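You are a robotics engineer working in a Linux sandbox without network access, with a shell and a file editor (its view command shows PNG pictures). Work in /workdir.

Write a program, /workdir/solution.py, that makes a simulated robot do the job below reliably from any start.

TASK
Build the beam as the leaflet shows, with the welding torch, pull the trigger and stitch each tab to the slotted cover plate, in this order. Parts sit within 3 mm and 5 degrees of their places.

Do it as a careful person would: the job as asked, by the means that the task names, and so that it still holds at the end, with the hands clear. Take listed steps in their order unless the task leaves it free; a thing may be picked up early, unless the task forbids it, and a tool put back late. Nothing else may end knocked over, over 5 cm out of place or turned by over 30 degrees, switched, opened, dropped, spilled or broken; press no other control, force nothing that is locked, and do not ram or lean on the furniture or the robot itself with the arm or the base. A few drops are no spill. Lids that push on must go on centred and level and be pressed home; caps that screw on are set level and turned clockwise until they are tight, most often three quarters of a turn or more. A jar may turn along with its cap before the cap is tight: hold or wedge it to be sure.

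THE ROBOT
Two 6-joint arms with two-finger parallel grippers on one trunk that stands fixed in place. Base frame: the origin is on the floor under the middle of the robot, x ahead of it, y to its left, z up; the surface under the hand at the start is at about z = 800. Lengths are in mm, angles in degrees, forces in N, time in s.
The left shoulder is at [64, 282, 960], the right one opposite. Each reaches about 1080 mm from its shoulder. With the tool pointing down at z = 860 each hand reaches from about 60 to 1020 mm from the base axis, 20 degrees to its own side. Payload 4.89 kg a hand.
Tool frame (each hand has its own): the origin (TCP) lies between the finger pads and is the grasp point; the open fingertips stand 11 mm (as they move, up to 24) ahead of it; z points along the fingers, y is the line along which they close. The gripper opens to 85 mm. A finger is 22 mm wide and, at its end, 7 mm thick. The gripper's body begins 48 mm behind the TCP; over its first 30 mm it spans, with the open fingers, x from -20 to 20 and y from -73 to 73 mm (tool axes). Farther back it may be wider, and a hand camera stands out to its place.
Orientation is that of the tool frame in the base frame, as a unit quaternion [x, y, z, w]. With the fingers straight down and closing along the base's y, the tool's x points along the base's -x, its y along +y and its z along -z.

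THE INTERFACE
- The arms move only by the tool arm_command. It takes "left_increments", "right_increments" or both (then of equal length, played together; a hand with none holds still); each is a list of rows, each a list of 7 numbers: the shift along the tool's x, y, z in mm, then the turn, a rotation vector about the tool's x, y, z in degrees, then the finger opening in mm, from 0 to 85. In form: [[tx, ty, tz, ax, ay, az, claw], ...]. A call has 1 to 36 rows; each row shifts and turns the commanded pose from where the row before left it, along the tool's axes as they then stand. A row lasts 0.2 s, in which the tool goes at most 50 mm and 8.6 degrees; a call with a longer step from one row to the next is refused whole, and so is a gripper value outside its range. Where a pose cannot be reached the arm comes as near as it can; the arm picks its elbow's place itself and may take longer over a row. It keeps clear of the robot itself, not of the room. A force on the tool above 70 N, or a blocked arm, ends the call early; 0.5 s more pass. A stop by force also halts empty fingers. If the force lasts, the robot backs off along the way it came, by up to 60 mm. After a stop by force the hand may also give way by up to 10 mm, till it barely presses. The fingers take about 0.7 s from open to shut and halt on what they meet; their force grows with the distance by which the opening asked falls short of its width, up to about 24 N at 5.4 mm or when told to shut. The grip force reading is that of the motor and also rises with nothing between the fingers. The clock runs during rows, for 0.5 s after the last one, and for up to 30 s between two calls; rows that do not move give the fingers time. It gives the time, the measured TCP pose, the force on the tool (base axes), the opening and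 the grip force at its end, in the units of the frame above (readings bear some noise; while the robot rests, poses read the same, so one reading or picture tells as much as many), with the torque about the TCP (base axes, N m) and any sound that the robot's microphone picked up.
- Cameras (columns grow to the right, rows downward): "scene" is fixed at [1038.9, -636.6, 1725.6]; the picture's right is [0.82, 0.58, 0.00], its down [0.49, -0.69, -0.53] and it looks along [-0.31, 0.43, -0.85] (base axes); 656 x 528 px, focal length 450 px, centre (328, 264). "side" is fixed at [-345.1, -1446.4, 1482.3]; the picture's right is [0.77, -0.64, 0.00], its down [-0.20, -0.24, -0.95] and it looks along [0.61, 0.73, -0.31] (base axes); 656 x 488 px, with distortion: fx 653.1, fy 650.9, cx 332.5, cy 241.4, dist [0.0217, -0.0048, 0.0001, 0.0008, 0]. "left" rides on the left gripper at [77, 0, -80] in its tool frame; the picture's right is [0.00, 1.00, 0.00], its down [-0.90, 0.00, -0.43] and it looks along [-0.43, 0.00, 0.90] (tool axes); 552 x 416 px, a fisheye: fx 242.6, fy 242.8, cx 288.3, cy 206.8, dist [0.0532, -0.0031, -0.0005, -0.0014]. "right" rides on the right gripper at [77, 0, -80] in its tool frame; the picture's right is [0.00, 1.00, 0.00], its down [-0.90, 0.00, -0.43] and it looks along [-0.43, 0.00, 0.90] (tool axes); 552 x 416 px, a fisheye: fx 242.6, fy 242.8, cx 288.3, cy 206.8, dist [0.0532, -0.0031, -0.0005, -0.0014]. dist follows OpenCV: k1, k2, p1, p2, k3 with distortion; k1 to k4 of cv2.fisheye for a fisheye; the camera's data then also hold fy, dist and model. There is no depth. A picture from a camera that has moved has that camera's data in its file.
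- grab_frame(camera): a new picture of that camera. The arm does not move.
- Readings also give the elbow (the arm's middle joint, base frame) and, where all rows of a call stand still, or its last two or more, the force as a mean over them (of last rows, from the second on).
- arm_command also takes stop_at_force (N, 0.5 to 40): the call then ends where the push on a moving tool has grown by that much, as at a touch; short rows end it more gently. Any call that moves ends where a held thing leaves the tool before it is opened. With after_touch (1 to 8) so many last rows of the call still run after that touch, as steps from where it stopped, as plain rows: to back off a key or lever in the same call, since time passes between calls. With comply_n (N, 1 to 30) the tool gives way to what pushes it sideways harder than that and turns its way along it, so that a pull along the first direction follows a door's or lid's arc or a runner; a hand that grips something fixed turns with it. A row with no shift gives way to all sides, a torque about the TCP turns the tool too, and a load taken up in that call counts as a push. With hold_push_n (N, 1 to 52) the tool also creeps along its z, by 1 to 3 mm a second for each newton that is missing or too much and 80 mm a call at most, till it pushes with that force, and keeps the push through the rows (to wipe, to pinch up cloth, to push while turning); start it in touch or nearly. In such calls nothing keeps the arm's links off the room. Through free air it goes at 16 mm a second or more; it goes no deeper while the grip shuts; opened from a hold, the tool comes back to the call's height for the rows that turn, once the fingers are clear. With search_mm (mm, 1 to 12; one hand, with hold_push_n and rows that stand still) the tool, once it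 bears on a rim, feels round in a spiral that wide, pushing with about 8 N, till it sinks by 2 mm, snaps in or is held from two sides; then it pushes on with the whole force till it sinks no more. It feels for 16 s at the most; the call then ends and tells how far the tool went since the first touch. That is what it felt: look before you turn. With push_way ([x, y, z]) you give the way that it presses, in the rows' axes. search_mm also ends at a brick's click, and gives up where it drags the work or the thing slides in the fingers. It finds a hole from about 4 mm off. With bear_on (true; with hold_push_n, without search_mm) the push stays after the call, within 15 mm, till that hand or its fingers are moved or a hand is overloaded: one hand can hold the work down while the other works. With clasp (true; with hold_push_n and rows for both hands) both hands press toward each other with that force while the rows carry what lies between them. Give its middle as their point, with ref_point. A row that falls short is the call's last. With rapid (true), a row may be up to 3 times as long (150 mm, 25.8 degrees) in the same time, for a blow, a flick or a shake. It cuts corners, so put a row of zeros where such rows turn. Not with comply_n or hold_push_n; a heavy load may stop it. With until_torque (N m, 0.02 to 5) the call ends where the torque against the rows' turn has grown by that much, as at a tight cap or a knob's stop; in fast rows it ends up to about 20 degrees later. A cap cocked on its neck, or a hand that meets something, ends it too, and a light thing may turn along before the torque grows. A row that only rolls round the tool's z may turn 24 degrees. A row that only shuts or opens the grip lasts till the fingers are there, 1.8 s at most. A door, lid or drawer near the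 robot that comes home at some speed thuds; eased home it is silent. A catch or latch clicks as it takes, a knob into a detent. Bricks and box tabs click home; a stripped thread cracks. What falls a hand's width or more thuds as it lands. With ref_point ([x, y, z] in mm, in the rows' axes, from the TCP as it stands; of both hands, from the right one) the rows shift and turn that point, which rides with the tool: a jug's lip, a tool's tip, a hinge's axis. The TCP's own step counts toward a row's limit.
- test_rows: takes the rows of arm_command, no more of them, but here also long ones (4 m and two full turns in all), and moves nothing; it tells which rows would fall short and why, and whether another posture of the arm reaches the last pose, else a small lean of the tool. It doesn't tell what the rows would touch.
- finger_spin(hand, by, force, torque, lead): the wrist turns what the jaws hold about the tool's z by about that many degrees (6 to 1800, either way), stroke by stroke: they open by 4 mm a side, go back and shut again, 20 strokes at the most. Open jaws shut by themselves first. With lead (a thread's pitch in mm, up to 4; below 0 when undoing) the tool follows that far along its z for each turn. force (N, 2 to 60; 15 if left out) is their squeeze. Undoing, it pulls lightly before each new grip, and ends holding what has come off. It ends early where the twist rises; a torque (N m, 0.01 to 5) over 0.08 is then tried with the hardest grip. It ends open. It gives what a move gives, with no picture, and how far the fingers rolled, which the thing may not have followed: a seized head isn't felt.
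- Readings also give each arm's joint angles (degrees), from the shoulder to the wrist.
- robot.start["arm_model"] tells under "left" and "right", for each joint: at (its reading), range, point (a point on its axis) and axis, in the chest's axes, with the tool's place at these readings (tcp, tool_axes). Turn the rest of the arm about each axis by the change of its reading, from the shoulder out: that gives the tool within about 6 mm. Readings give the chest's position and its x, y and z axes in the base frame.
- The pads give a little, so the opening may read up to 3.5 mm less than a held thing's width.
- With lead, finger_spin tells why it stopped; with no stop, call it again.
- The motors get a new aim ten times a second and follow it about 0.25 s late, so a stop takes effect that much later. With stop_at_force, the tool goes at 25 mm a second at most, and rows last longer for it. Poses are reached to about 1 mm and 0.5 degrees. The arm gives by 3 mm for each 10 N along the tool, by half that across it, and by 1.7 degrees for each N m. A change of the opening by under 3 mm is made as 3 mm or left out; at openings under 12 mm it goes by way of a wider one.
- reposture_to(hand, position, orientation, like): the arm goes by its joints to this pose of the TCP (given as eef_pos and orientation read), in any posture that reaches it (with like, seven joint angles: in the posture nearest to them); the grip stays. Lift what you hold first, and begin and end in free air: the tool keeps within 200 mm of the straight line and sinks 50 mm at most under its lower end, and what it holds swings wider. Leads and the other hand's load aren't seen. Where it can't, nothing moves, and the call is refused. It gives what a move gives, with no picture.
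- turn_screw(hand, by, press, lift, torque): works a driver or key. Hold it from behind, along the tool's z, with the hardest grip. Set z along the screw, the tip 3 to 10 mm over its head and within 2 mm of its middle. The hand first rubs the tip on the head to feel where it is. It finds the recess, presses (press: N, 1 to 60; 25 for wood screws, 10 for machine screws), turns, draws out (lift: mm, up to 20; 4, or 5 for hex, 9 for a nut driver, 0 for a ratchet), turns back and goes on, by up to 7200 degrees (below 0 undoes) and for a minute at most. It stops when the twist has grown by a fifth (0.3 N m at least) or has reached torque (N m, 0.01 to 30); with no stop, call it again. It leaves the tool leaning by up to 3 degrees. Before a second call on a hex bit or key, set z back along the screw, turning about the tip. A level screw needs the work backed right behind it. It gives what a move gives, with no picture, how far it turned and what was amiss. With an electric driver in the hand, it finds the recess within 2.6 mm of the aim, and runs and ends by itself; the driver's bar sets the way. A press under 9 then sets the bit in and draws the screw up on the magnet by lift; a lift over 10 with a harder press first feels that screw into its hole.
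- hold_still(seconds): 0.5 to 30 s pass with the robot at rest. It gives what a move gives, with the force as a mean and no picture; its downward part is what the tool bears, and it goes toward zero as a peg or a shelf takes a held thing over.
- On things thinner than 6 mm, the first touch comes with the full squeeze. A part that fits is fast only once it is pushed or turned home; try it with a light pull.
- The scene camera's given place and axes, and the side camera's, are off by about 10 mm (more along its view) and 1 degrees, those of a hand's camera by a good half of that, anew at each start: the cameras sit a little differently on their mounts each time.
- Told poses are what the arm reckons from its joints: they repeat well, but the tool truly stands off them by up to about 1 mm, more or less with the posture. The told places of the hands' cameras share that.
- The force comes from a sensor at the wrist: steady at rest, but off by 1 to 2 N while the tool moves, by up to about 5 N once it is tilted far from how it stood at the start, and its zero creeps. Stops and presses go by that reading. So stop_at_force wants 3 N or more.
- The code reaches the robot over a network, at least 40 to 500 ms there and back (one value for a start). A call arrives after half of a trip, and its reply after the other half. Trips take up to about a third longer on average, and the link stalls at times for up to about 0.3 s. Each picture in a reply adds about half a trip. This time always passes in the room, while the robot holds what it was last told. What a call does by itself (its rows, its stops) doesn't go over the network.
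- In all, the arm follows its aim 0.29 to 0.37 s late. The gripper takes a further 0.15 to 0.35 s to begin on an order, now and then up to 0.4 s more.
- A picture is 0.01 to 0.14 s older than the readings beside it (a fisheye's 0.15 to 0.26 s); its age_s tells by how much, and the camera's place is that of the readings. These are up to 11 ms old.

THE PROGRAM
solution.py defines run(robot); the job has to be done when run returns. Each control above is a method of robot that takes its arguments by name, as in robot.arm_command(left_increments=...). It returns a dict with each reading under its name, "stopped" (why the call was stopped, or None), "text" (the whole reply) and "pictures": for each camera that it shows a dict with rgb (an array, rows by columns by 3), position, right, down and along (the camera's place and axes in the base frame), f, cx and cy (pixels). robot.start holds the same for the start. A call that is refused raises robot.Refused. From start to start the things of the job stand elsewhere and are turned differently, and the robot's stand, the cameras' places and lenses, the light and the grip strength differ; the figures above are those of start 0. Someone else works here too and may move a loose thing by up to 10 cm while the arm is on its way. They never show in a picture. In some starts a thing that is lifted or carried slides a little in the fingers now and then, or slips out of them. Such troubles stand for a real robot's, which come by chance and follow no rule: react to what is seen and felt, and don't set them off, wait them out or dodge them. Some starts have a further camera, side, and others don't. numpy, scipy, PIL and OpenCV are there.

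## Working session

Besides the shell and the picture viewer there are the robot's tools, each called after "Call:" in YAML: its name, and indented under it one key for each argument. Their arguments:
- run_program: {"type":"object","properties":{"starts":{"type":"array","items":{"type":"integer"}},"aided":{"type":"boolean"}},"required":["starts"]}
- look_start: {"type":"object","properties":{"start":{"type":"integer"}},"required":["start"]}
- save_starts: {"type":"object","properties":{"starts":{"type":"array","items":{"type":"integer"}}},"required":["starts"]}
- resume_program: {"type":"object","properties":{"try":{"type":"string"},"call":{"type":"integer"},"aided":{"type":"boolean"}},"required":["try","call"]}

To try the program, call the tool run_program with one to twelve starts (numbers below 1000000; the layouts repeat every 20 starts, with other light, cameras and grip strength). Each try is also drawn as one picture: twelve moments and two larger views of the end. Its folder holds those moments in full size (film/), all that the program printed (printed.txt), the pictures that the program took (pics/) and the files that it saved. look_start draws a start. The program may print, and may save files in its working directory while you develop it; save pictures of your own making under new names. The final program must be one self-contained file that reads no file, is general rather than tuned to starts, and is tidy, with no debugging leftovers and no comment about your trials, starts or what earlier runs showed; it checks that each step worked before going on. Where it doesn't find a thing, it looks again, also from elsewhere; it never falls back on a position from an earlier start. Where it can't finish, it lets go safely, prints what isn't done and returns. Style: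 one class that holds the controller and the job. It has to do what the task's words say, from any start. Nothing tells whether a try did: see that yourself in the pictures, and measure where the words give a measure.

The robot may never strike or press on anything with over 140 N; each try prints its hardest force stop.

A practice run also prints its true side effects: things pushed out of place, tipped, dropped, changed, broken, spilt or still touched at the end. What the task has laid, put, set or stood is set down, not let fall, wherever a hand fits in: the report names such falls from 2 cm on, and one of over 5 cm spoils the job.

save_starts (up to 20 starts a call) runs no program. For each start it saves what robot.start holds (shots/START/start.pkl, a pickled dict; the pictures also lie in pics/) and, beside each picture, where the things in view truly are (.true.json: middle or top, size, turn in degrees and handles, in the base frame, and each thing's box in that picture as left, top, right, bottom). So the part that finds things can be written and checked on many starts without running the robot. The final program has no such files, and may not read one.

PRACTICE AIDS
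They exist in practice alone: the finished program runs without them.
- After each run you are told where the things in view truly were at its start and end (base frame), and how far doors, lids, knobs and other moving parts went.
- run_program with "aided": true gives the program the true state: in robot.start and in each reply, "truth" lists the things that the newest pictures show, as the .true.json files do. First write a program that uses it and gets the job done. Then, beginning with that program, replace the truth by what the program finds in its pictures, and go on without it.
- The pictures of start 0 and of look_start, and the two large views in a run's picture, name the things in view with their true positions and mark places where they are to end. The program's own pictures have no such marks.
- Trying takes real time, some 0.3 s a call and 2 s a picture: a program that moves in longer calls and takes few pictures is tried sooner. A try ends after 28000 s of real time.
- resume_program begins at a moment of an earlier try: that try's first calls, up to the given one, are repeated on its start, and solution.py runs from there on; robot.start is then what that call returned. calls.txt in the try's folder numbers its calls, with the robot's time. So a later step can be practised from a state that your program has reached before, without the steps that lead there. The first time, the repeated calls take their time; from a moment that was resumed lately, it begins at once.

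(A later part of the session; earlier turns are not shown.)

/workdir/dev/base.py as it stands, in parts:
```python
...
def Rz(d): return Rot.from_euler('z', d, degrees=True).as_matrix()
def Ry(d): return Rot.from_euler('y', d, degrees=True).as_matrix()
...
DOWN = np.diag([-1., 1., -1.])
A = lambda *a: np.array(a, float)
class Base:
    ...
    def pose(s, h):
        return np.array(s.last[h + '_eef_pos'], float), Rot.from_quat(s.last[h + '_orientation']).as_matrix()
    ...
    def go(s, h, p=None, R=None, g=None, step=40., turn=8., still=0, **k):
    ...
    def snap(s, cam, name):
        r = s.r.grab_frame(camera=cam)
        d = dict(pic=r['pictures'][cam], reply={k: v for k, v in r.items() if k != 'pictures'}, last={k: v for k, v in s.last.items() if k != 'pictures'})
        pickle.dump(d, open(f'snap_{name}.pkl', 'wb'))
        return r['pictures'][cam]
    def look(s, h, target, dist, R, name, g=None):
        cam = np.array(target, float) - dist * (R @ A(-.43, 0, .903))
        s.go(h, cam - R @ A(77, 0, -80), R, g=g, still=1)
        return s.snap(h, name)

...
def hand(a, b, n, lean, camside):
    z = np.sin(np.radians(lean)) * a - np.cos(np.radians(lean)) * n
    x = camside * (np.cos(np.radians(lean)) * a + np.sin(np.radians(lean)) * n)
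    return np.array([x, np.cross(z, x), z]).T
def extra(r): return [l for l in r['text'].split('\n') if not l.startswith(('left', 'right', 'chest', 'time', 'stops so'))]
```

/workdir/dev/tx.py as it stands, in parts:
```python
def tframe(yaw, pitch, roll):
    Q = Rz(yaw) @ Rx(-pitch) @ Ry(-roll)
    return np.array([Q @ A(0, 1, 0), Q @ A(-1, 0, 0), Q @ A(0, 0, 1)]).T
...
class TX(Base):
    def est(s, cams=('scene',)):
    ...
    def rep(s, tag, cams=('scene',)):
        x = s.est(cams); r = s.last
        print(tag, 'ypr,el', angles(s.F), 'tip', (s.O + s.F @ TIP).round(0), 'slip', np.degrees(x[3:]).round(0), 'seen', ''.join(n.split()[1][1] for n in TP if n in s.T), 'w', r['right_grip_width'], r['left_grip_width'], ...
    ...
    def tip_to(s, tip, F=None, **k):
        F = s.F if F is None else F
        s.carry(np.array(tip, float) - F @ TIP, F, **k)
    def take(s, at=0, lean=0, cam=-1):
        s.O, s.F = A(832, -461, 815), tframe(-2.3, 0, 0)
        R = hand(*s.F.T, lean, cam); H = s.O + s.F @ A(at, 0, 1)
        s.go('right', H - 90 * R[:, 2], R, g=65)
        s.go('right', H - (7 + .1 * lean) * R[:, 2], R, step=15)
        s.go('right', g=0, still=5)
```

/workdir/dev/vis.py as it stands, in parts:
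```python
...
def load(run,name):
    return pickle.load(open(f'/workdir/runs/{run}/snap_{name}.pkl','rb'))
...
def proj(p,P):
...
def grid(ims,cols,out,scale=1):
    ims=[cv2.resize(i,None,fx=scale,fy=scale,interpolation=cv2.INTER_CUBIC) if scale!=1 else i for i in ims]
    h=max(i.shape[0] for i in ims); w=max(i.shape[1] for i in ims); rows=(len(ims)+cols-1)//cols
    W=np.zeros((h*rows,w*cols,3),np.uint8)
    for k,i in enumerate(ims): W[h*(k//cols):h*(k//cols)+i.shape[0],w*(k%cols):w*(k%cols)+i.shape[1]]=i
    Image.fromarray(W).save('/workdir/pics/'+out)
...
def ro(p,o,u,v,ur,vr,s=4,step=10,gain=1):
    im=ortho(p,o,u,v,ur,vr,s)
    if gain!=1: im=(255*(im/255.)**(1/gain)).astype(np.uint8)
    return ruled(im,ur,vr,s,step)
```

```bash
cd /workdir; cat runs/011_start0/printed.txt; python -c "
import sys; sys.path.insert(0,'dev')
from vis import *
ims=[load('011_start0',n)['pic']['rgb'] for n in ('a','as','bead','panel')]
grid(ims,2,'r11.png',1.3)
for n in ('bead','panel'):
    print([ (t['name'],{k:v for k,v in t.items() if k not in ('name','box')}) for t in load('011_start0',n)['reply']['truth']])
"
```

```text
up ypr,el [ 1.1 -2.2 23.3 12.3] tip [ 724. -130.  880.] slip [ 2. -2.  0.] seen or w 35.6 85.1 F [-1.3, -0.1, -10.3] [0.1, -0.2, 0.3] Tq [ 0.02 -0.   -0.2 ] trig -0.0 []
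over ypr,el [ 4.5 -6.8 27.4 10.8] tip [ 608. -114.  928.] slip [ 3. -8.  1.] seen or w 35.6 85.1 F [-0.1, 0.3, -9.6] [0.1, 0.1, 0.3] Tq [0.11 0.01 0.12] trig -0.0 []
left near ypr,el [ 4.7 -7.8 27.4 10. ] tip [ 607. -114.  933.] slip [ 0. -1. -0.] seen oro w 35.6 65.2 F [-0.3, 1.0, -9.0] [0.8, 0.7, 0.0] Tq [0.14 0.09 0.14] trig -0.0 []
[-1.82158496 -1.06443414  0.50950428]
left in ypr,el [ 4.7 -7.8 27.4 10. ] tip [ 607. -114.  933.] slip [-0. -0. -0.] seen oro w 35.6 65.2 F [0.2, 0.2, -9.3] [0.6, 0.5, -0.1] Tq [ 0.16 -0.    0.13] trig -0.0 []
down ypr,el [ 3.  -5.4 25.2 10.8] tip [ 644. -106.  864.] slip [ 2.  3. -1.] seen oro w 35.6 50.4 F [-1.6, 1.9, -7.0] [1.0, -0.1, 0.3] Tq [ 0.12  0.19 -0.06] trig -0.0 []
pressed ypr,el [ 3.3 -5.6 25.2 10.6] tip [ 641. -107.  864.] slip [-0. -0.  0.] seen oro w 35.6 39.5 F [-7.2, 1.3, -9.9] [7.3, 0.5, 3.4] Tq [-0.02  0.07  0.14] trig 4.0 ['heard: click']
[]
z870 ypr,el [ 3.3 -5.  24.6 10.7] tip [ 636. -109.  867.] slip [1. 0. 0.] seen oro w 35.6 39.5 F [-6.6, 0.8, -11.1] [7.0, 0.7, 2.1] Tq [0.02 0.11 0.38] trig 4.0 []
[]
z866 ypr,el [ 3.4 -4.8 24.6 10.9] tip [ 636. -110.  865.] slip [-0.  0.  0.] seen oro w 35.6 39.5 F [-6.9, 1.6, -10.5] [7.1, 0.1, 2.2] Tq [-0.12  0.31  0.35] trig 4.0 []
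[]
z863 ypr,el [ 3.2 -5.  24.6 10.7] tip [ 637. -108.  864.] slip [ 0. -0. -0.] seen oro w 35.6 39.5 F [-5.6, 0.1, -8.4] [5.9, 1.4, 1.5] Tq [0.33 0.03 0.16] trig 4.0 []
[]
z860 ypr,el [ 3.5 -5.6 24.7 10.3] tip [ 635. -109.  864.] slip [-0. -1. -0.] seen oro w 35.6 39.5 F [-7.2, 1.5, -9.1] [8.2, 1.3, 3.9] Tq [ 0.22 -0.05  0.11] trig 4.0 []
[]
open ypr,el [ 3.2 -5.2 24.6 10.6] tip [ 639. -109.  882.] slip [ 0.  0. -0.] seen oro w 35.6 60.5 F [-0.9, 0.3, -8.8] [1.2, 0.7, 0.0] Tq [0.06 0.23 0.07] trig -0.0 []
[('long notched rail', {'centre': [615.0, -185.0, 832.0], 'size': [200.0, 4.0, 40.0], 'yaw': -90.0, 'tilt': 0, 'foot_top_z': [812.0, 852.0]}), ('long notched rail', {'centre': [655.0, -185.0, 832.0], 'size': [200.0, 4.0, 40.0], 'yaw': -90.0, 'tilt': 0, 'foot_top_z': [812.0, 852.0]}), ('short cross rib', {'centre': [636.0, -259.0, 834.0], 'size': [70.0, 4.0, 45.0], 'yaw': 0.0, 'tilt': 0, 'foot_top_z': [812.0, 857.0]}), ('short cross rib', {'centre': [636.0, -210.0, 834.0], 'size': [70.0, 4.0, 45.0], 'yaw': 0.0, 'tilt': 0, 'foot_top_z': [812.0, 857.0]}), ('short cross rib', {'centre': [636.0, -160.0, 834.0], 'size': [70.0, 4.0, 45.0], 'yaw': 0.0, 'tilt': 0, 'foot_top_z': [812.0, 857.0]}), ('short cross rib', {'centre': [636.0, -109.0, 834.0], 'size': [70.0, 4.0, 45.0], 'yaw': 0.0, 'tilt': 0, 'foot_top_z': [812.0, 857.0]}), ('slotted cover plate', {'centre': [636.0, -184.0, 854.0], 'size': [200.0, 50.0, 5.0], 'yaw': -90.0, 'tilt': 0, 'foot_top_z': [852.0, 857.0]}), ('welding torch', {'centre': [694.0, -303.0, 886.0], 'size': [192.0, 31.0, 374.0], 'yaw': -137.0, 'tilt': 102, 'foot_top_z': [794.0, 979.0], 'handles': [[738.0, -420.0, 894.0]]}), ('gas nozzle', {'centre': [657.0, -131.0, 888.0], 'size': [23.0, 22.0, 37.0], 'yaw': -137.0, 'tilt': 102, 'foot_top_z': [870.0, 906.0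]}), ('torch trigger', {'centre': [716.0, -378.0, 888.0], 'moves': 'slides', 'axis': [0.89, 0.01, 0.45], 'now': -0.0, 'shut_open': [0.0, 4.0]}), ('steel test coupon', {'centre': [682.0, -393.0, 803.0], 'size': [120.0, 50.0, 6.0], 'yaw': -94.0, 'tilt': 0, 'foot_top_z': [800.0, 806.0]}), ('beam jig', {'centre': [635.0, -185.0, 813.0], 'size': [240.0, 120.0, 26.0], 'yaw': -90.0, 'tilt': 0, 'foot_top_z': [800.0, 826.0]}), ('steel test coupon', {'centre': [600.0, -385.0, 803.0], 'size': [120.0, 50.0, 6.0], 'yaw': -86.0, 'tilt': 0, 'foot_top_z': [800.0, 806.0]}), ('pliers', {'centre': [683.0, -612.0, 808.0], 'size': [173.0, 40.0, 16.0], 'yaw': -82.0, 'tilt': 1, 'foot_top_z': [798.0, 817.0], 'handles': [[685.0, -571.0, 807.0]]}), ('wire brush', {'centre': [595.0, -650.0, 820.0], 'size': [266.0, 30.0, 40.0], 'yaw': 93.0, 'tilt': 0, 'foot_top_z': [800.0, 840.0], 'handles': [[599.0, -726.0, 833.0]]}), ('beam parts board', {'centre': [665.0, 85.0, 812.0], 'size': [260.0, 230.0, 25.0], 'yaw': -90.0, 'tilt': 0, 'foot_top_z': [800.0, 825.0]})]
[('long notched rail', {'centre': [615.0, -185.0, 832.0], 'size': [200.0, 4.0, 40.0], 'yaw': -90.0, 'tilt': 0, 'foot_top_z': [812.0, 852.0]}), ('long notched rail', {'centre': [655.0, -185.0, 832.0], 'size': [200.0, 4.0, 40.0], 'yaw': -90.0, 'tilt': 0, 'foot_top_z': [812.0, 852.0]}), ('short cross rib', {'centre': [636.0, -259.0, 834.0], 'size': [70.0, 4.0, 45.0], 'yaw': 0.0, 'tilt': 0, 'foot_top_z': [812.0, 857.0]}), ('short cross rib', {'centre': [636.0, -210.0, 834.0], 'size': [70.0, 4.0, 45.0], 'yaw': 0.0, 'tilt': 0, 'foot_top_z': [812.0, 857.0]}), ('short cross rib', {'centre': [636.0, -160.0, 834.0], 'size': [70.0, 4.0, 45.0], 'yaw': 0.0, 'tilt': 0, 'foot_top_z': [812.0, 857.0]}), ('short cross rib', {'centre': [636.0, -109.0, 834.0], 'size':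 [70.0, 4.0, 45.0], 'yaw': 0.0, 'tilt': 0, 'foot_top_z': [812.0, 857.0]}), ('slotted cover plate', {'centre': [636.0, -184.0, 854.0], 'size': [200.0, 50.0, 5.0], 'yaw': -90.0, 'tilt': 0, 'foot_top_z': [852.0, 857.0]}), ('welding torch', {'centre': [694.0, -303.0, 886.0], 'size': [192.0, 31.0, 374.0], 'yaw': -137.0, 'tilt': 102, 'foot_top_z': [794.0, 979.0], 'handles': [[739.0, -420.0, 894.0]]}), ('torch trigger', {'centre': [716.0, -378.0, 888.0], 'moves': 'slides', 'axis': [0.89, 0.01, 0.45], 'now': -0.0, 'shut_open': [0.0, 4.0]}), ('steel test coupon', {'centre': [682.0, -393.0, 803.0], 'size': [120.0, 50.0, 6.0], 'yaw': -94.0, 'tilt': 0, 'foot_top_z': [800.0, 806.0]}), ('steel test coupon', {'centre': [600.0, -385.0, 803.0], 'size': [120.0, 50.0, 6.0], 'yaw': -86.0, 'tilt': 0, 'foot_top_z': [800.0, 806.0]}), ('pliers', {'centre': [683.0, -612.0, 808.0], 'size': [173.0, 40.0, 16.0], 'yaw': -82.0, 'tilt': 1, 'foot_top_z': [798.0, 817.0], 'handles': [[685.0, -571.0, 807.0]]}), ('trigger mode dial', {'centre': [780.0, 395.0, 1068.0], 'handles': [[773.0, 395.0, 1068.0]], 'moves': 'turns', 'axis': [1.0, 0.0, 0.0], 'pivot': [790.0, 395.0, 1068.0], 'now': 0.0, 'shut_open': [0.0, 70.0]}), ('wire brush', {'centre': [595.0, -650.0, 820.0], 'size': [266.0, 30.0, 40.0], 'yaw': 93.0, 'tilt': 0, 'foot_top_z': [800.0, 840.0], 'handles': [[599.0, -726.0, 833.0]]}), ('flat steel plate', {'centre': [908.0, -329.0, 803.0], 'size': [298.0, 50.0, 5.0], 'yaw': -88.0, 'tilt': 0, 'foot_top_z': [800.0, 805.0]}), ('current dial', {'centre': [780.0, 515.0, 1068.0], 'handles': [[773.0, 515.0, 1068.0]], 'moves': 'turns', 'axis': [1.0, 0.0, 0.0], 'pivot': [790.0, 515.0, 1068.0], 'now': 100.0, 'shut_open': [0.0, 200.0]})]
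```

View /workdir/pics/r11.png

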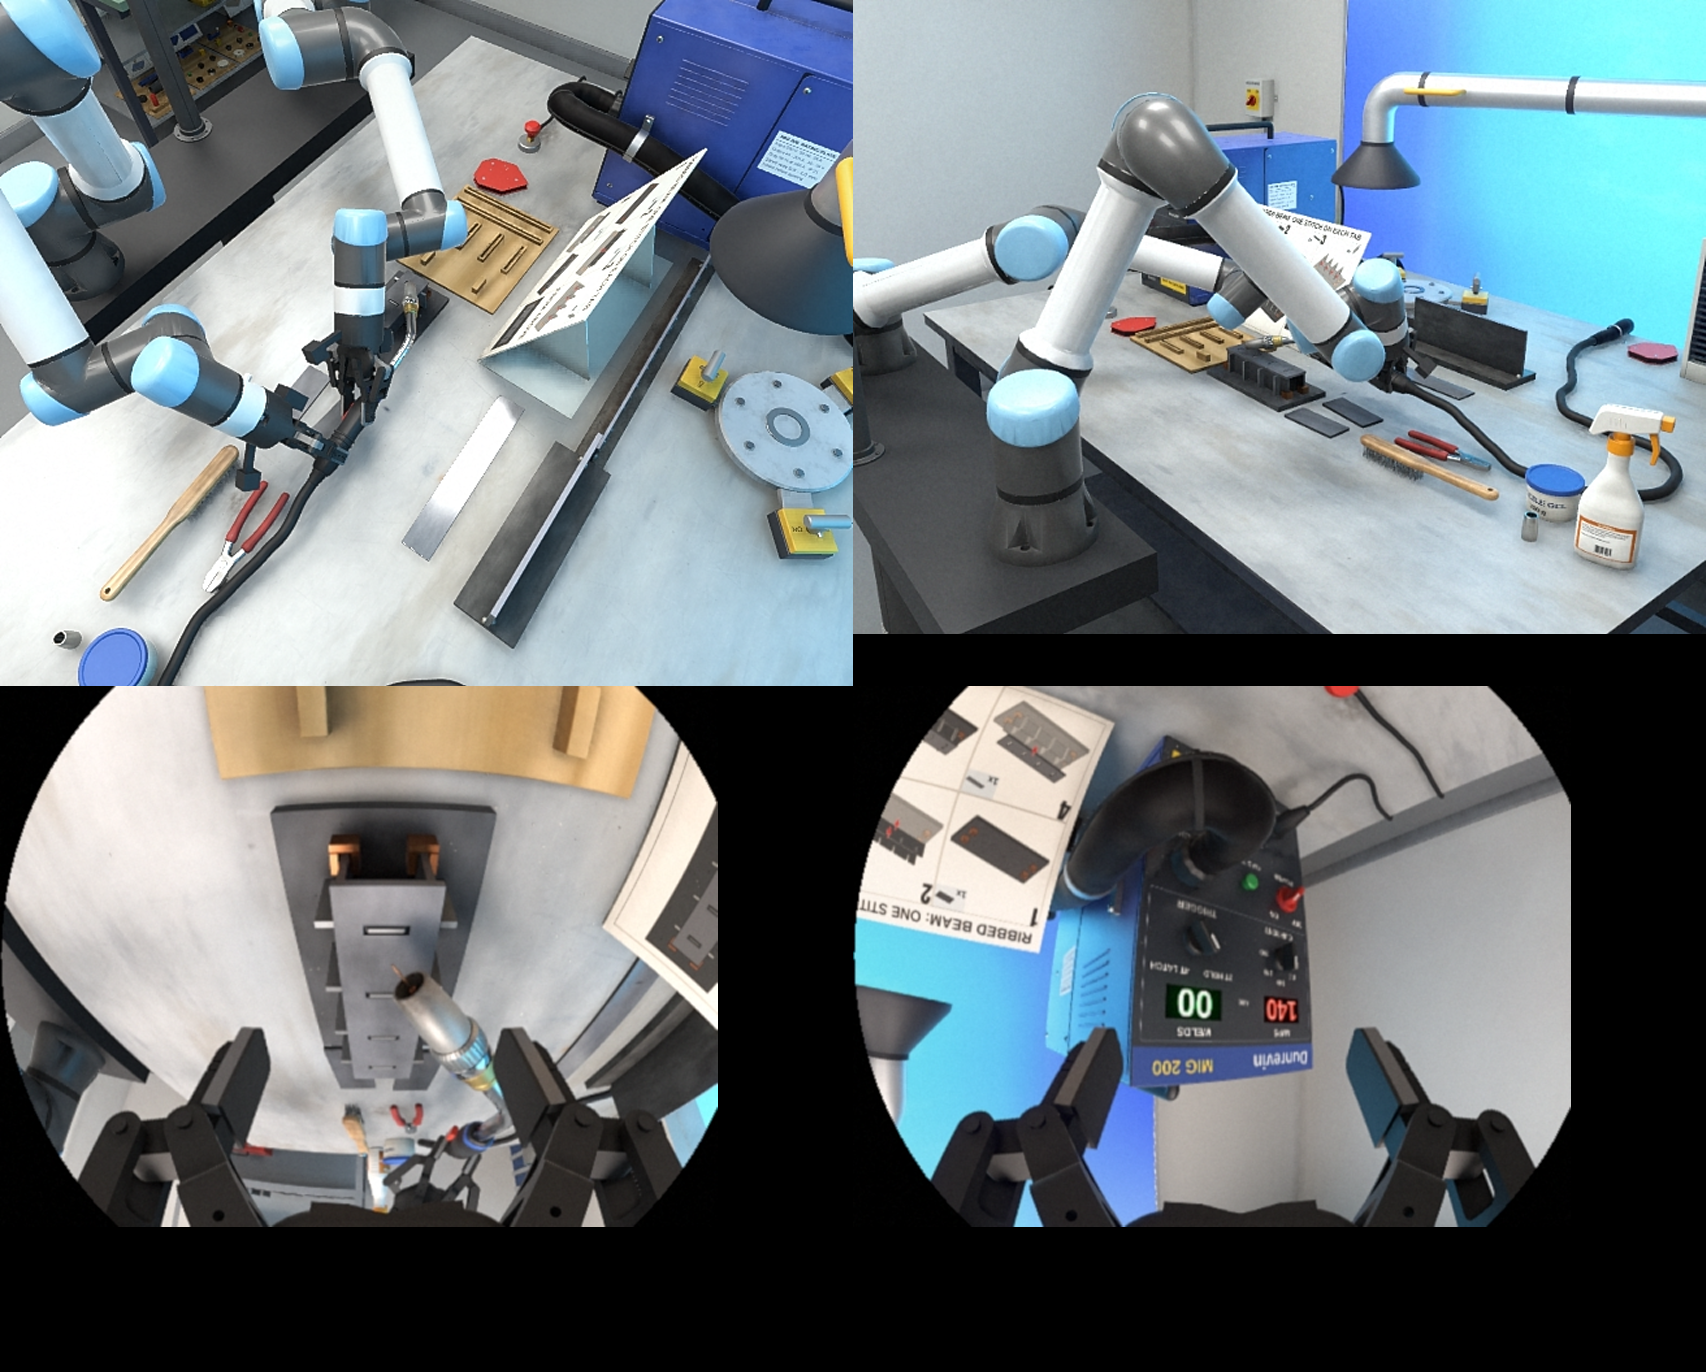

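```bash
cd /workdir; cat >> dev/tx.py <<'EOF'
    def wrench(s, tag=''):
        F = np.zeros(3); M = np.zeros(3)
        for h in ('left', 'right'):
            f = np.array(s.last[h + '_force']); F += f
            M += np.array(s.last[h + '_torque']) + np.cross((s.pose(h)[0] - s.O) / 1000, f)
        print('   wrench', tag, 'F(abn)', (s.F.T @ F).round(1), 'M about H (abn)', (s.F.T @ M).round(2))
EOF
cat > dev/e11.py <<'EOF'
def run(robot):
    b = TX(robot); b.quiet = True
    B = ('left', 'right')
    b.take(-25, 20)
    b.tip_to((753, -144, 830), tframe(-2.3, 0, 0))
    b.tip_to((753, -144, 845), tframe(-2.3, 0, 15))
    b.tip_to((730, -130, 868), tframe(0, 0, 20)); b.rep('up')
    b.tip_to((660, -90, 885), tframe(0, 0, 20)); b.rep('over')
    R = hand(*b.F.T, -42, -1); T = b.O + b.F @ A(46, 4.5, 0)
    b.go('left', A(560, 0, 1080), R, g=65)
    b.go('left', T - 100 * R[:, 2], R, g=65)
    b.go('left', T - 5 * R[:, 2], R, step=15, still=2); print(b.pose('left')[0] - b.aim['left'][0]); b.rep('left in', ('scene', 'left'))
    b.go('left', g=0, still=4); b.rep('pressed', ('scene', 'left')); b.wrench()
    for p, r in ((10, 20), (20, 22), (30, 25), (40, 30), (48, 35)):
        b.tip_to((660, -109, 900), tframe(0, p, r), hands=B, still=3); b.rep('p%d' % p, ('scene', 'left')); b.wrench()
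    b.snap('scene', 'a0'); b.snap('side', 'as0'); b.snap('right', 'r0'); b.snap('left', 'l0')
    for z in (880, 870, 865, 861, 859):
        b.tip_to((628, -109, z), hands=B, still=5); print(extra(b.last)); b.rep('z%d' % z, ('scene', 'side'))
    b.snap('scene', 'a'); b.snap('side', 'as')
    b.tip_to((646, -109, 859), hands=B, step=1); print(extra(b.last)); b.rep('swept')
    b.tip_to((646, -109, 900), hands=B, still=2); print(extra(b.last))
    b.snap('scene', 'a2')
EOF
cat dev/base.py dev/tx.py dev/e11.py > solution.py
```

```text
(no output)
```

Call:
resume_program:
  try: "006_start0"
  call: 83
  aided: true

```text
start 0: the program ran to its end; ended at 241 s after 57 calls; force stops 0; side effects: torch trigger is still touched; picture: runs/012_start0/film.png
truly, at the start (base frame, mm): long notched rail middle [665.0, 197.0, 829.0], turned 0.0 degrees; long notched rail middle [665.0, 157.0, 829.0], turned 0.0 degrees; short cross rib middle [584.0, 87.0, 831.0], turned -90.0 degrees; short cross rib middle [638.0, 87.0, 831.0], turned -90.0 degrees; short cross rib middle [692.0, 87.0, 831.0], turned -90.0 degrees; short cross rib middle [746.0, 87.0, 831.0], turned -90.0 degrees; slotted cover plate middle [665.0, -9.0, 827.0], turned 0.0 degrees; welding torch middle [795.0, -341.0, 814.0], turned -144.0 degrees; trigger mode dial middle [780.0, 395.0, 1068.0], turned to 0.0 degrees (shut 0.0, open 70.0); current dial middle [780.0, 515.0, 1068.0], turned to 100.0 degrees (shut 0.0, open 200.0); welding magnet middle [605.0, 276.0, 808.0], turned 10.0 degrees; steel test coupon middle [600.0, -385.0, 803.0], turned -86.0 degrees; magnetic earth clamp middle [595.0, 415.0, 831.0], turned -90.0 degrees; welder power switch middle [780.0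, 530.0, 985.0], turned to 90.0 degrees (shut 0.0, open 90.0); beam jig middle [635.0, -185.0, 813.0], turned -90.0 degrees; steel test coupon middle [682.0, -393.0, 803.0], turned -94.0 degrees
truly, at the end (base frame, mm): long notched rail middle [615.0, -185.0, 832.0], turned -90.0 degrees; long notched rail middle [655.0, -185.0, 832.0], turned -90.0 degrees; short cross rib middle [636.0, -259.0, 834.0], turned 0.0 degrees; short cross rib middle [636.0, -210.0, 834.0], turned 0.0 degrees; short cross rib middle [636.0, -160.0, 834.0], turned 0.0 degrees; short cross rib middle [636.0, -110.0, 834.0], turned 0.0 degrees; slotted cover plate middle [636.0, -184.0, 854.0], turned -90.0 degrees; welding torch middle [689.0, -220.0, 1062.0], turned -130.0 degrees; torch trigger middle [709.0, -262.0, 1127.0], slid to 4.0 (shut 0.0, open 4.0); gas nozzle middle [661.0, -116.0, 923.0], turned -130.0 degrees; beam jig middle [635.0, -185.0, 813.0], turned -90.0 degrees; steel test coupon middle [682.0, -393.0, 803.0], turned -94.0 degrees; steel test coupon middle [600.0, -385.0, 803.0], turned -86.0 degrees; flat steel plate middle [908.0, -329.0, 803.0], turned -88.0 degrees; torch lead middle [961.0, -566.0, 1082.0]; leaflet middle [908.0, 62.0, 933.0], turned -91.0 degrees
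truly, parts that move: trigger mode dial turns from 0 (shut) to 70 (open) degrees: 0 at the start, 0 to 0 on the way, 0 at the end; current dial turns from 0 (shut) to 200 (open) degrees: 100 at the start, 100 to 100 on the way, 100 at the end; welder power switch turns from 0 (shut) to 90 (open) degrees: 90 at the start, 90 to 90 on the way, 90 at the end; torch trigger slides from 0 (shut) to 4 (open) mm: -0 at the start, -0 to 4 on the way, 4 at the end
ff left 4.1 []
off right 5.1 []
p10 ypr,el [ 2.6  1.9 18.3 12.7] tip [ 645. -104.  944.] slip [ 1. -8. -0.] seen oro w 35.6 39.5 F [-2.6, -3.1, -16.3] [2.6, 4.1, 5.9] Tq [ 0.06  0.06 -0.07] trig 4.0 []
   wrench  F(abn) [ 1.3  3.2 -9.8] M about H (abn) [ 0.15 -0.39 -0.31]
off left 4.1 []
off right 6.2 []
p20 ypr,el [ 0.7 18.3 21.3 27.3] tip [ 656. -105.  908.] slip [ 1. -2. -0.] seen oro w 35.6 39.5 F [2.0, -7.4, -15.4] [-0.4, 7.9, 4.8] Tq [ 0.09  0.13 -0.17] trig 4.0 []
   wrench  F(abn) [ 3.8  2.1 -9.8] M about H (abn) [ 0.41 -0.71 -0.39]
off right 6.6 []
p30 ypr,el [ 0.2 29.5 23.6 37. ] tip [ 659. -107.  904.] slip [ 1. -1. -0.] seen oro w 35.6 39.5 F [1.7, -10.5, -15.9] [-0.3, 10.2, 4.7] Tq [ 0.1  -0.02 -0.15] trig 4.0 []
   wrench  F(abn) [ 5.2  2.7 -9.6] M about H (abn) [ 0.48 -1.16 -0.3 ]
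off right 7.1 []
p40 ypr,el [ 0.2 39.8 29.3 47.3] tip [ 659. -107.  900.] slip [ 1. -0.  0.] seen oro w 35.6 39.5 F [3.4, -11.8, -12.8] [-2.1, 11.5, 1.7] Tq [ 0.19 -0.08 -0.12] trig 4.0 []
   wrench  F(abn) [ 6.9  3.1 -8.2] M about H (abn) [ 0.65 -1.47 -0.42]
off right 7.8 []
p48 ypr,el [ 0.5 47.6 33.3 54.1] tip [ 657. -107.  902.] slip [ 1. -1.  0.] seen oro w 35.6 40.0 F [4.5, -12.8, -12.2] [-2.4, 11.9, 1.0] Tq [ 0.31 -0.18 -0.2 ] trig 4.0 []
   wrench  F(abn) [ 7.7  2.8 -8. ] M about H (abn) [ 0.81 -1.72 -0.56]
off right 7.1 []
[]
z880 ypr,el [ 0.8 47.7 33.1 54. ] tip [ 627. -109.  881.] slip [-0. -0.  0.] seen oro w 35.6 40.0 F [5.4, -13.0, -12.1] [-3.2, 12.4, 1.9] Tq [ 0.24 -0.25 -0.16] trig 4.0 []
off right 7.1 []
[]
z870 ypr,el [ 0.7 47.5 33.2 54. ] tip [ 628. -109.  870.] slip [ 0. -0. -0.] seen oro w 35.6 40.0 F [5.2, -12.4, -12.3] [-3.2, 11.5, 2.2] Tq [ 0.33 -0.16 -0.12] trig 4.0 []
off right 6.8 []
[]
z865 ypr,el [ 0.8 47.7 32.8 53.8] tip [ 627. -109.  865.] slip [0. 0. 0.] seen oro w 35.6 40.0 F [4.7, -12.5, -11.8] [-2.7, 12.4, 1.6] Tq [ 0.25 -0.19 -0.18] trig 4.0 []
off right 6.9 []
[]
z861 ypr,el [ 0.7 47.8 32.5 53.7] tip [ 628. -109.  861.] slip [0. 0. 0.] seen oro w 35.6 40.0 F [4.4, -11.7, -12.4] [-2.6, 11.3, 2.1] Tq [ 0.38 -0.08 -0.12] trig 4.0 []
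off right 6.6 []
[]
z859 ypr,el [ 0.9 47.6 32.  53.4] tip [ 627. -108.  860.] slip [ 0. -0.  0.] seen oro w 35.6 40.0 F [5.0, -13.0, -12.5] [-2.8, 12.8, 2.5] Tq [ 0.28 -0.17 -0.13] trig 4.0 []
off right 6.8 []
[]
swept ypr,el [ 0.7 47.6 31.9 53.3] tip [ 646. -109.  859.] slip [ 0.  0. -0.] seen oro w 35.6 40.0 F [3.7, -12.9, -12.2] [-2.3, 12.2, 1.8] Tq [ 0.29 -0.04 -0.14] trig 4.0 []
off right 7.9 []
[]
```

```bash
cd /workdir; python -c "
import sys; sys.path.insert(0,'dev')
from vis import *
ims=[load('012_start0',n)['pic']['rgb'] for n in ('a','as','a2','r0','l0')]
p=load('012_start0','a2')['pic']
q=proj(p,[636,-109,857]).astype(int); 
ims.append(cv2.resize(p['rgb'][q[1]-50:q[1]+50,q[0]-60:q[0]+60],None,fx=5,fy=5,interpolation=cv2.INTER_CUBIC))
grid(ims,3,'r12.png',1)
"
```

```text
(no output)
```

View /workdir/pics/r12.png

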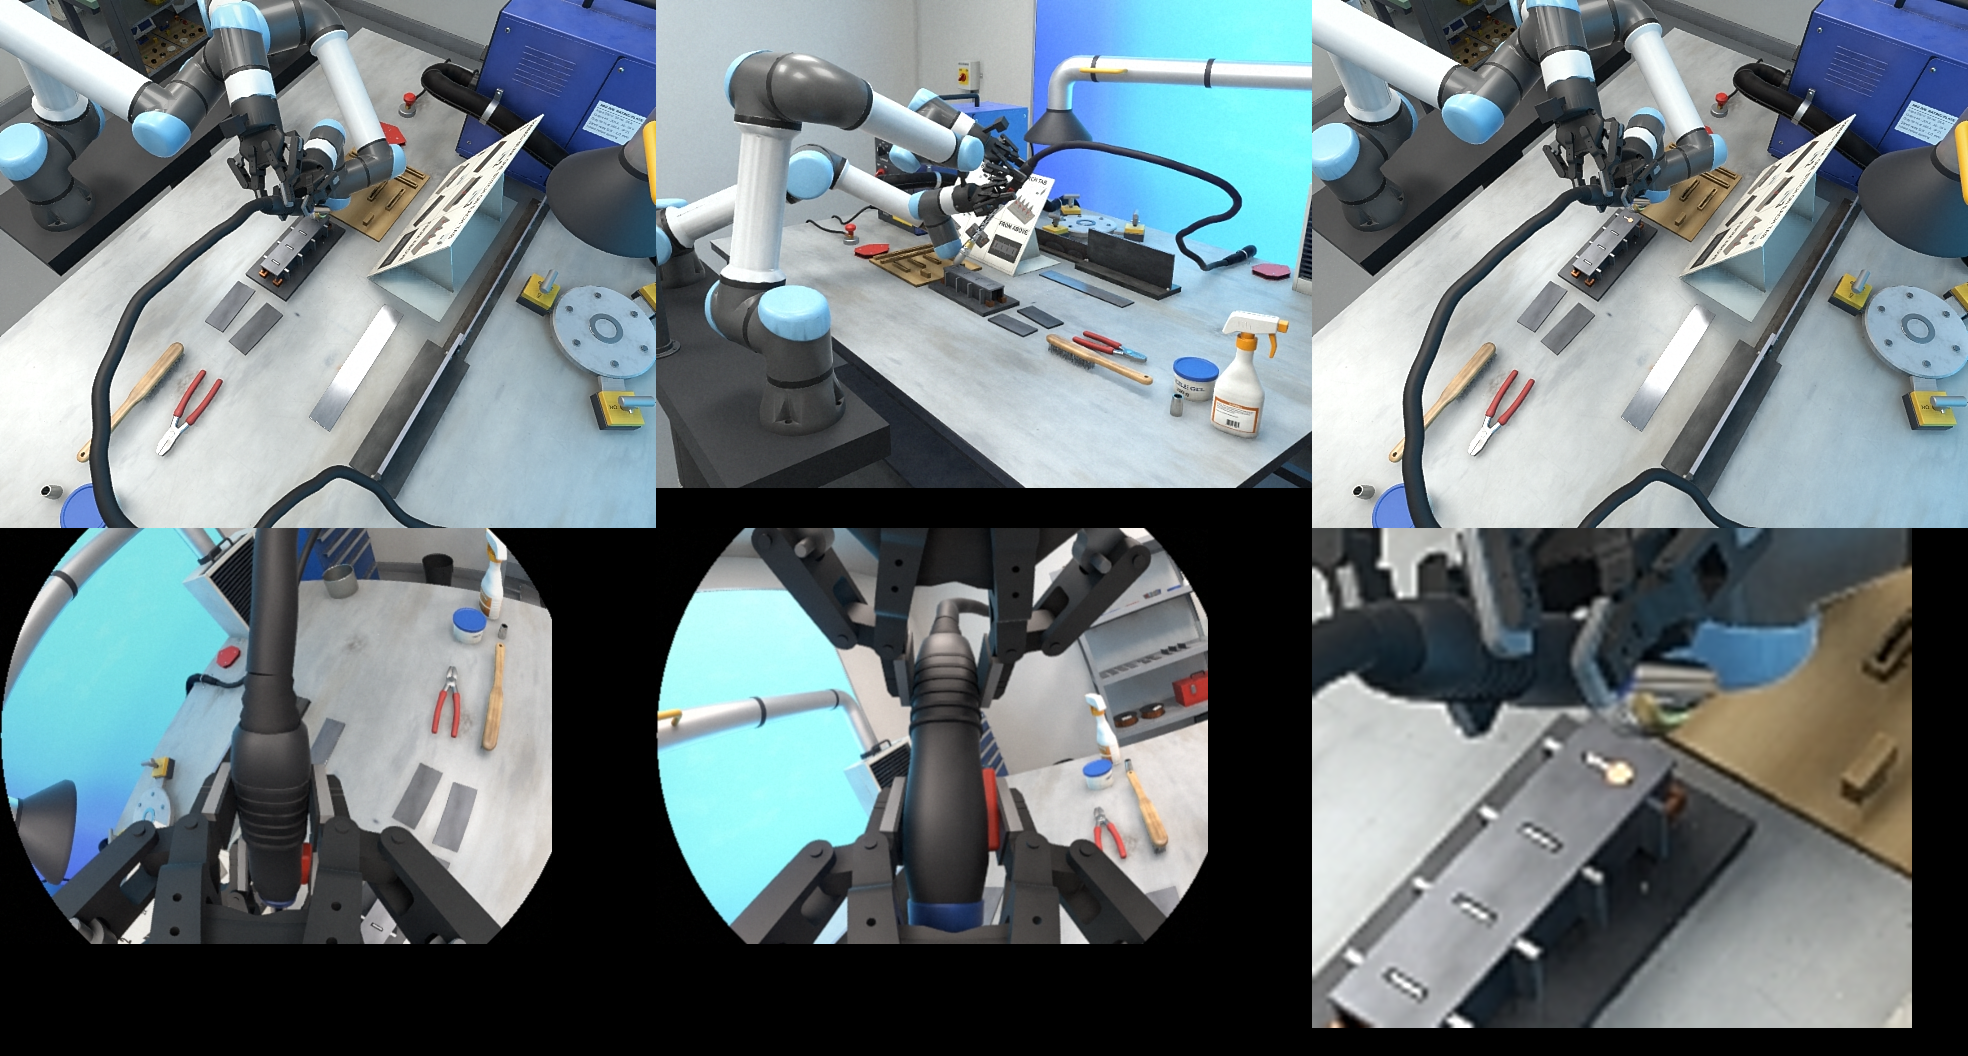

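```bash
cd /workdir; tail -30 runs/012_start0/calls.txt | cut -c1-200; head -12 runs/012_start0/printed.txt | cut -c1-220
cat >> dev/tx.py <<'EOF'
    def adopt(s, O, F):
        s.O, s.F = np.array(O, float), F
        s.grip = {'left': 0, 'right': 0}
        s.est(('scene', 'side')); s.est(('scene', 'side'))
    def inspect(s, R):
        s.go('left', g=62, still=4); s.rep('open')
        s.go('left', s.aim['left'][0] - 100 * s.aim['left'][1][:, 2])
        s.go('left', A(560, 0, 1080), g=85)
        s.look('left', (635, -130, 857), 140, Rz(-90) @ Ry(-15) @ DOWN, 'bead')
        s.go('left', A(500, 150, 1080), DOWN)
        s.look('left', (790, 440, 1080), 330, Rz(40) @ Ry(-50) @ DOWN, 'panel')
EOF
cat > dev/e12.py <<'EOF'
def run(robot):
    b = TX(robot); b.quiet = True
    B = ('left', 'right')
    b.adopt((709, -262, 1150), tframe(0, 48, 32)); b.rep('start')
    b.tip_to((720, -130, 900), tframe(0, 0, 20), hands=B, still=3); b.rep('level')
    b.inspect(None)
EOF
cat dev/base.py dev/tx.py dev/e12.py > solution.py
```

```text
111 212.4 s grab_frame
112 212.8 s grab_frame
113 215.5 s arm_command
114 215.7 s grab_frame
115 216.1 s grab_frame
116 216.5 s grab_frame
117 216.8 s grab_frame
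118 217.2 s grab_frame
119 217.6 s grab_frame
120 220.3 s arm_command
121 220.6 s grab_frame
122 220.9 s grab_frame
123 223.4 s arm_command
124 223.7 s grab_frame
125 224.0 s grab_frame
126 226.2 s arm_command
127 226.4 s grab_frame
128 226.7 s grab_frame
129 228.9 s arm_command
130 229.1 s grab_frame
131 229.4 s grab_frame
132 231.6 s arm_command
133 231.8 s grab_frame
134 232.2 s grab_frame
135 232.6 s grab_frame
136 232.9 s grab_frame
137 237.7 s arm_command
138 237.9 s grab_frame
139 240.3 s arm_command
140 240.5 s grab_frame
up ypr,el [ 0.2 -1.1 18.9 10.6] tip [ 728. -130.  874.] slip [ 1. -1. -0.] seen or w 35.6 85.1 F [-0.4, 0.2, -10.0] [0.3, -0.1, 0.5] Tq [ 0.15 -0.01 -0.08] trig -0.0 []
over ypr,el [ 1.4 -3.6 18.9  8.6] tip [652. -91. 907.] slip [ 1. -4.  0.] seen or w 35.6 85.1 F [0.2, -0.1, -10.3] [0.0, -0.1, 0.6] Tq [ 0.07 -0.08  0.03] trig -0.0 []
[-2.45402804 -1.8580639   0.05955354]
left in ypr,el [ 1.3 -3.9 18.9  8.4] tip [652. -91. 908.] slip [-0. -0. -0.] seen oro w 35.6 65.2 F [0.0, 0.2, -9.4] [0.6, 0.6, -0.2] Tq [0.1  0.02 0.03] trig -0.0 []
pressed ypr,el [ 2.  -4.3 18.9  8.1] tip [646. -92. 909.] slip [ 0. -1.  1.] seen oro w 35.6 39.5 F [-6.3, 1.3, -11.3] [6.0, -0.2, 1.6] Tq [0.07 0.17 0.24] trig 4.0 ['heard: click']
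   wrench  F(abn) [ 0.4  3.4 -9.1] M about H (abn) [ 0.02 -0.06 -0.15]
off left 4.1 []
off right 5.1 []
p10 ypr,el [ 2.6  1.9 18.3 12.7] tip [ 645. -104.  944.] slip [ 1. -8. -0.] seen oro w 35.6 39.5 F [-2.6, -3.1, -16.3] [2.6, 4.1, 5.9] Tq [ 0.06  0.06 -0.07] trig 4.0 []
   wrench  F(abn) [ 1.3  3.2 -9.8] M about H (abn) [ 0.15 -0.39 -0.31]
off left 4.1 []
off right 6.2 []
```

Call:
resume_program:
  try: "012_start0"
  call: 140
  aided: true

```text
start 0: the program ran to its end; ended at 266 s after 16 calls; force stops 0; side effects: torch/cap was dropped, not set down; picture: runs/013_start0/film.png
truly, at the start (base frame, mm): long notched rail middle [665.0, 197.0, 829.0], turned 0.0 degrees; long notched rail middle [665.0, 157.0, 829.0], turned 0.0 degrees; short cross rib middle [584.0, 87.0, 831.0], turned -90.0 degrees; short cross rib middle [638.0, 87.0, 831.0], turned -90.0 degrees; short cross rib middle [692.0, 87.0, 831.0], turned -90.0 degrees; short cross rib middle [746.0, 87.0, 831.0], turned -90.0 degrees; slotted cover plate middle [665.0, -9.0, 827.0], turned 0.0 degrees; welding torch middle [795.0, -341.0, 814.0], turned -144.0 degrees; trigger mode dial middle [780.0, 395.0, 1068.0], turned to 0.0 degrees (shut 0.0, open 70.0); current dial middle [780.0, 515.0, 1068.0], turned to 100.0 degrees (shut 0.0, open 200.0); welding magnet middle [605.0, 276.0, 808.0], turned 10.0 degrees; steel test coupon middle [600.0, -385.0, 803.0], turned -86.0 degrees; magnetic earth clamp middle [595.0, 415.0, 831.0], turned -90.0 degrees; welder power switch middle [780.0, 530.0, 985.0], turned to 90.0 degrees (shut 0.0, open 90.0); beam jig middle [635.0, -185.0, 813.0], turned -90.0 degrees; steel test coupon middle [682.0, -393.0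, 803.0], turned -94.0 degrees
truly, at the end (base frame, mm): long notched rail middle [615.0, -185.0, 832.0], turned -90.0 degrees; long notched rail middle [655.0, -185.0, 832.0], turned -90.0 degrees; short cross rib middle [636.0, -259.0, 834.0], turned 0.0 degrees; short cross rib middle [636.0, -210.0, 834.0], turned 0.0 degrees; short cross rib middle [636.0, -160.0, 834.0], turned 0.0 degrees; short cross rib middle [636.0, -110.0, 834.0], turned 0.0 degrees; slotted cover plate middle [636.0, -184.0, 854.0], turned -90.0 degrees; welding torch middle [774.0, -275.0, 814.0], turned -149.0 degrees; trigger mode dial middle [780.0, 395.0, 1068.0], turned to 0.0 degrees (shut 0.0, open 70.0); torch trigger middle [783.0, -353.0, 815.0], slid to -0.0 (shut 0.0, open 4.0); steel test coupon middle [682.0, -393.0, 803.0], turned -94.0 degrees; current dial middle [780.0, 515.0, 1068.0], turned to 100.0 degrees (shut 0.0, open 200.0); gas test button middle [782.0, 462.0, 985.0], slid to -0.0 (shut 0.0, open 4.0); flat steel plate middle [908.0, -329.0, 803.0], turned -88.0 degrees; steel test coupon middle [600.0, -385.0, 803.0], turned -86.0 degrees; pliers middle [683.0, -612.0, 808.0], turned -82.0 degrees
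truly, parts that move: trigger mode dial turns from 0 (shut) to 70 (open) degrees: 0 at the start, 0 to 0 on the way, 0 at the end; current dial turns from 0 (shut) to 200 (open) degrees: 100 at the start, 100 to 100 on the way, 100 at the end; welder power switch turns from 0 (shut) to 90 (open) degrees: 90 at the start, 90 to 90 on the way, 90 at the end; torch trigger slides from 0 (shut) to 4 (open) mm: -0 at the start, -0 to 4.1 on the way, -0 at the end; gas test button slides from 0 (shut) to 4 (open) mm: -0 at the start, -0 to -0 on the way, -0 at the end
start ypr,el [ 1.2 47.4 31.5 52.9] tip [ 645. -109.  900.] slip [-0. -0.  0.] seen oro w 35.6 40.0 F [3.1, -12.4, -11.5] [-1.9, 12.2, -0.2] Tq [ 0.28 -0.11 -0.17] trig 4.0 ['taken']
off left 88.4 []
off right 109.8 []
level ypr,el [ 0.6 16.7 23.7 27.6] tip [ 701. -125.  901.] slip [-4. 15.  7.] seen oro w 36.1 40.0 F [2.8, -11.6, -2.4] [-3.0, 12.7, -7.4] Tq [-0.01  0.29 -0.17] trig 4.1 []
open ypr,el [ 0.9 15.6 18.6 23.7] tip [ 696. -117.  909.] slip [ 5. -1. -0.] seen oro w 36.4 62.4 F [0.0, 1.3, -12.0] [1.3, 0.5, -0.6] Tq [ 0.23  0.03 -0.42] trig -0.0 []
STOP stopped in row 8 (right hand): the held thing left the tool; the commanded pose is now the measured one
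go left [ 560.    0. 1080.] err [ 17.3 -40.9 -60. ] [-18.27  -5.26   1.86] F [1.5, 0.3, -0.5] w 85.1 t 254.2
```

```bash
cd /workdir; python -c "
import sys; sys.path.insert(0,'dev')
from vis import *
ims=[load('013_start0',n)['pic']['rgb'] for n in ('bead','panel')]
p=load('013_start0','bead')['pic']
ims.append(ro(p,(636,-109,857),(1,0,0),(0,-1,0),(-35,35),(-25,25),8))
grid(ims,3,'r13.png',1.2)
"
```

```text
(no output)
```

View /workdir/pics/r13.png

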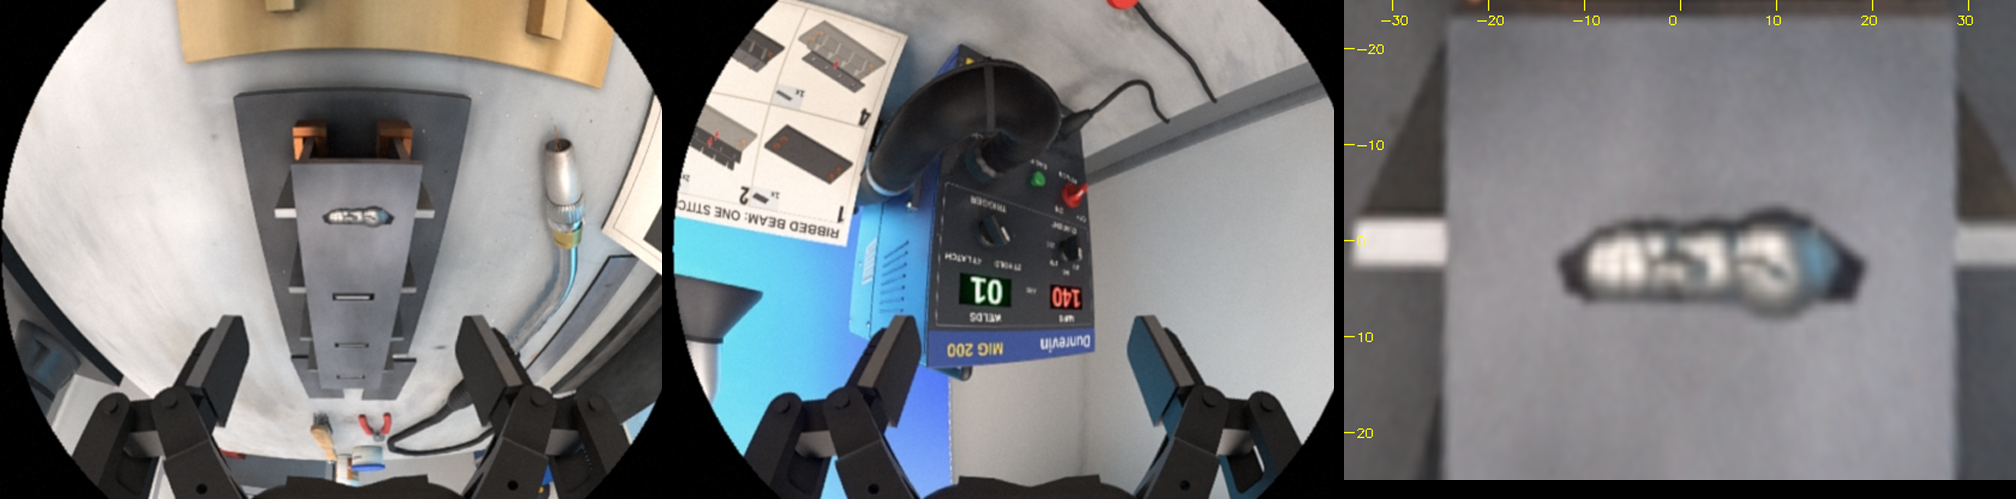

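```bash
cd /workdir; cat dev/kin.py; python -c "
import sys; sys.path.insert(0,'dev')
from vis import *
ims=[]
a=np.array([np.sin(np.radians(2.3)),np.cos(np.radians(2.3)),0]); b=np.array([-a[1],a[0],0])
for n in ('torch0','torch1'):
    p=load('002_start0',n)['pic']; print(p['position'],p['along'])
    ims.append(ro(p,(832,-461,814),a,-b,(-120,340),(-110,40),4,20,1.3))
grid(ims,1,'tq.png',1)
"
```

```text
from base import *
M = pickle.load(open('/workdir/shots/0/start.pkl','rb'))['arm_model']
CH = A(0,0,960)
IDX=[0,1,3,4,5,6]
def fk(h,q,full=False):
    m=M[h]; R=np.eye(3); t=np.zeros(3); ax=[]; pt=[]
    for i,v in zip(IDX,q):
        a=np.array(m['axis'][i]); a=a/np.linalg.norm(a); p=np.array(m['point'][i])
        ax.append(R@a); pt.append(R@p+t+CH)
        Q=Rot.from_rotvec(a*np.radians(v-m['at'][i])).as_matrix()
        t=t+R@(p-Q@p); R=R@Q
    P=R@np.array(m['tcp'])+t+CH; O=R@np.array(m['tool_axes']).T
    return (P,O,np.array(ax),np.array(pt)) if full else (P,O)
def home(h): return np.array(M[h]['at'])[IDX]
def ik(h,P,O,q=None,it=60):
    q=home(h) if q is None else q.copy(); rg=np.array(M[h]['range'])[IDX]
    for k in range(it):
        p,o,ax,pt=fk(h,q,True)
        e=np.r_[P-p,200*Rot.from_matrix(O@o.T).as_rotvec()]
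        if np.linalg.norm(e)<0.1: break
        J=np.vstack([np.cross(ax,p-pt).T,200*ax.T])
        d=np.degrees(np.linalg.solve(J.T@J+25*np.eye(6),J.T@e)); d*=min(1,12/np.abs(d).max())
        q=np.clip(q+d,rg[:,0],rg[:,1])
    return q,np.linalg.norm(e)
def torch_frame(yaw,gam,roll):
    a=A(0,1,0); b=A(-1,0,0); n=A(0,0,1)
    Q=Rz(yaw)@Ry(-roll)@Rz(gam)
    return Q@a,Q@b,Q@n
def hand(a,b,n,lean,camside):
    z=np.sin(np.radians(lean))*a-np.cos(np.radians(lean))*n
    x=camside*(np.cos(np.radians(lean))*a+np.sin(np.radians(lean))*n)
    return np.array([x,np.cross(z,x),z]).T
def ext(h,P,O,flip=1):
    s=1 if h=='left' else -1
    W=P-242*O[:,2]-A(60,420*s,960); r=np.hypot(W[0],W[1]); d=127.
    rho=np.sqrt(r*r-d*d); th=np.arctan2(W[1],W[0])+s*np.arctan2(d,rho)
    u=A(np.cos(th),np.sin(th),0); l=s*A(np.sin(th),-np.cos(th),0)
    e=s*np.cross(l,O[:,2]); sn=np.linalg.norm(e); e=flip*e/sn
    return np.hypot(rho-100*e@u,W[2]-100*e[2]),np.degrees(np.arccos(l@O[:,2])),np.degrees(np.arctan2(e[2],e@u))
[ 746.5 -400.   964.5] [ 0.4322 -0.0046 -0.9018]
[ 724.9 -230.8  945. ] [ 0.4341  0.0032 -0.9009]
```

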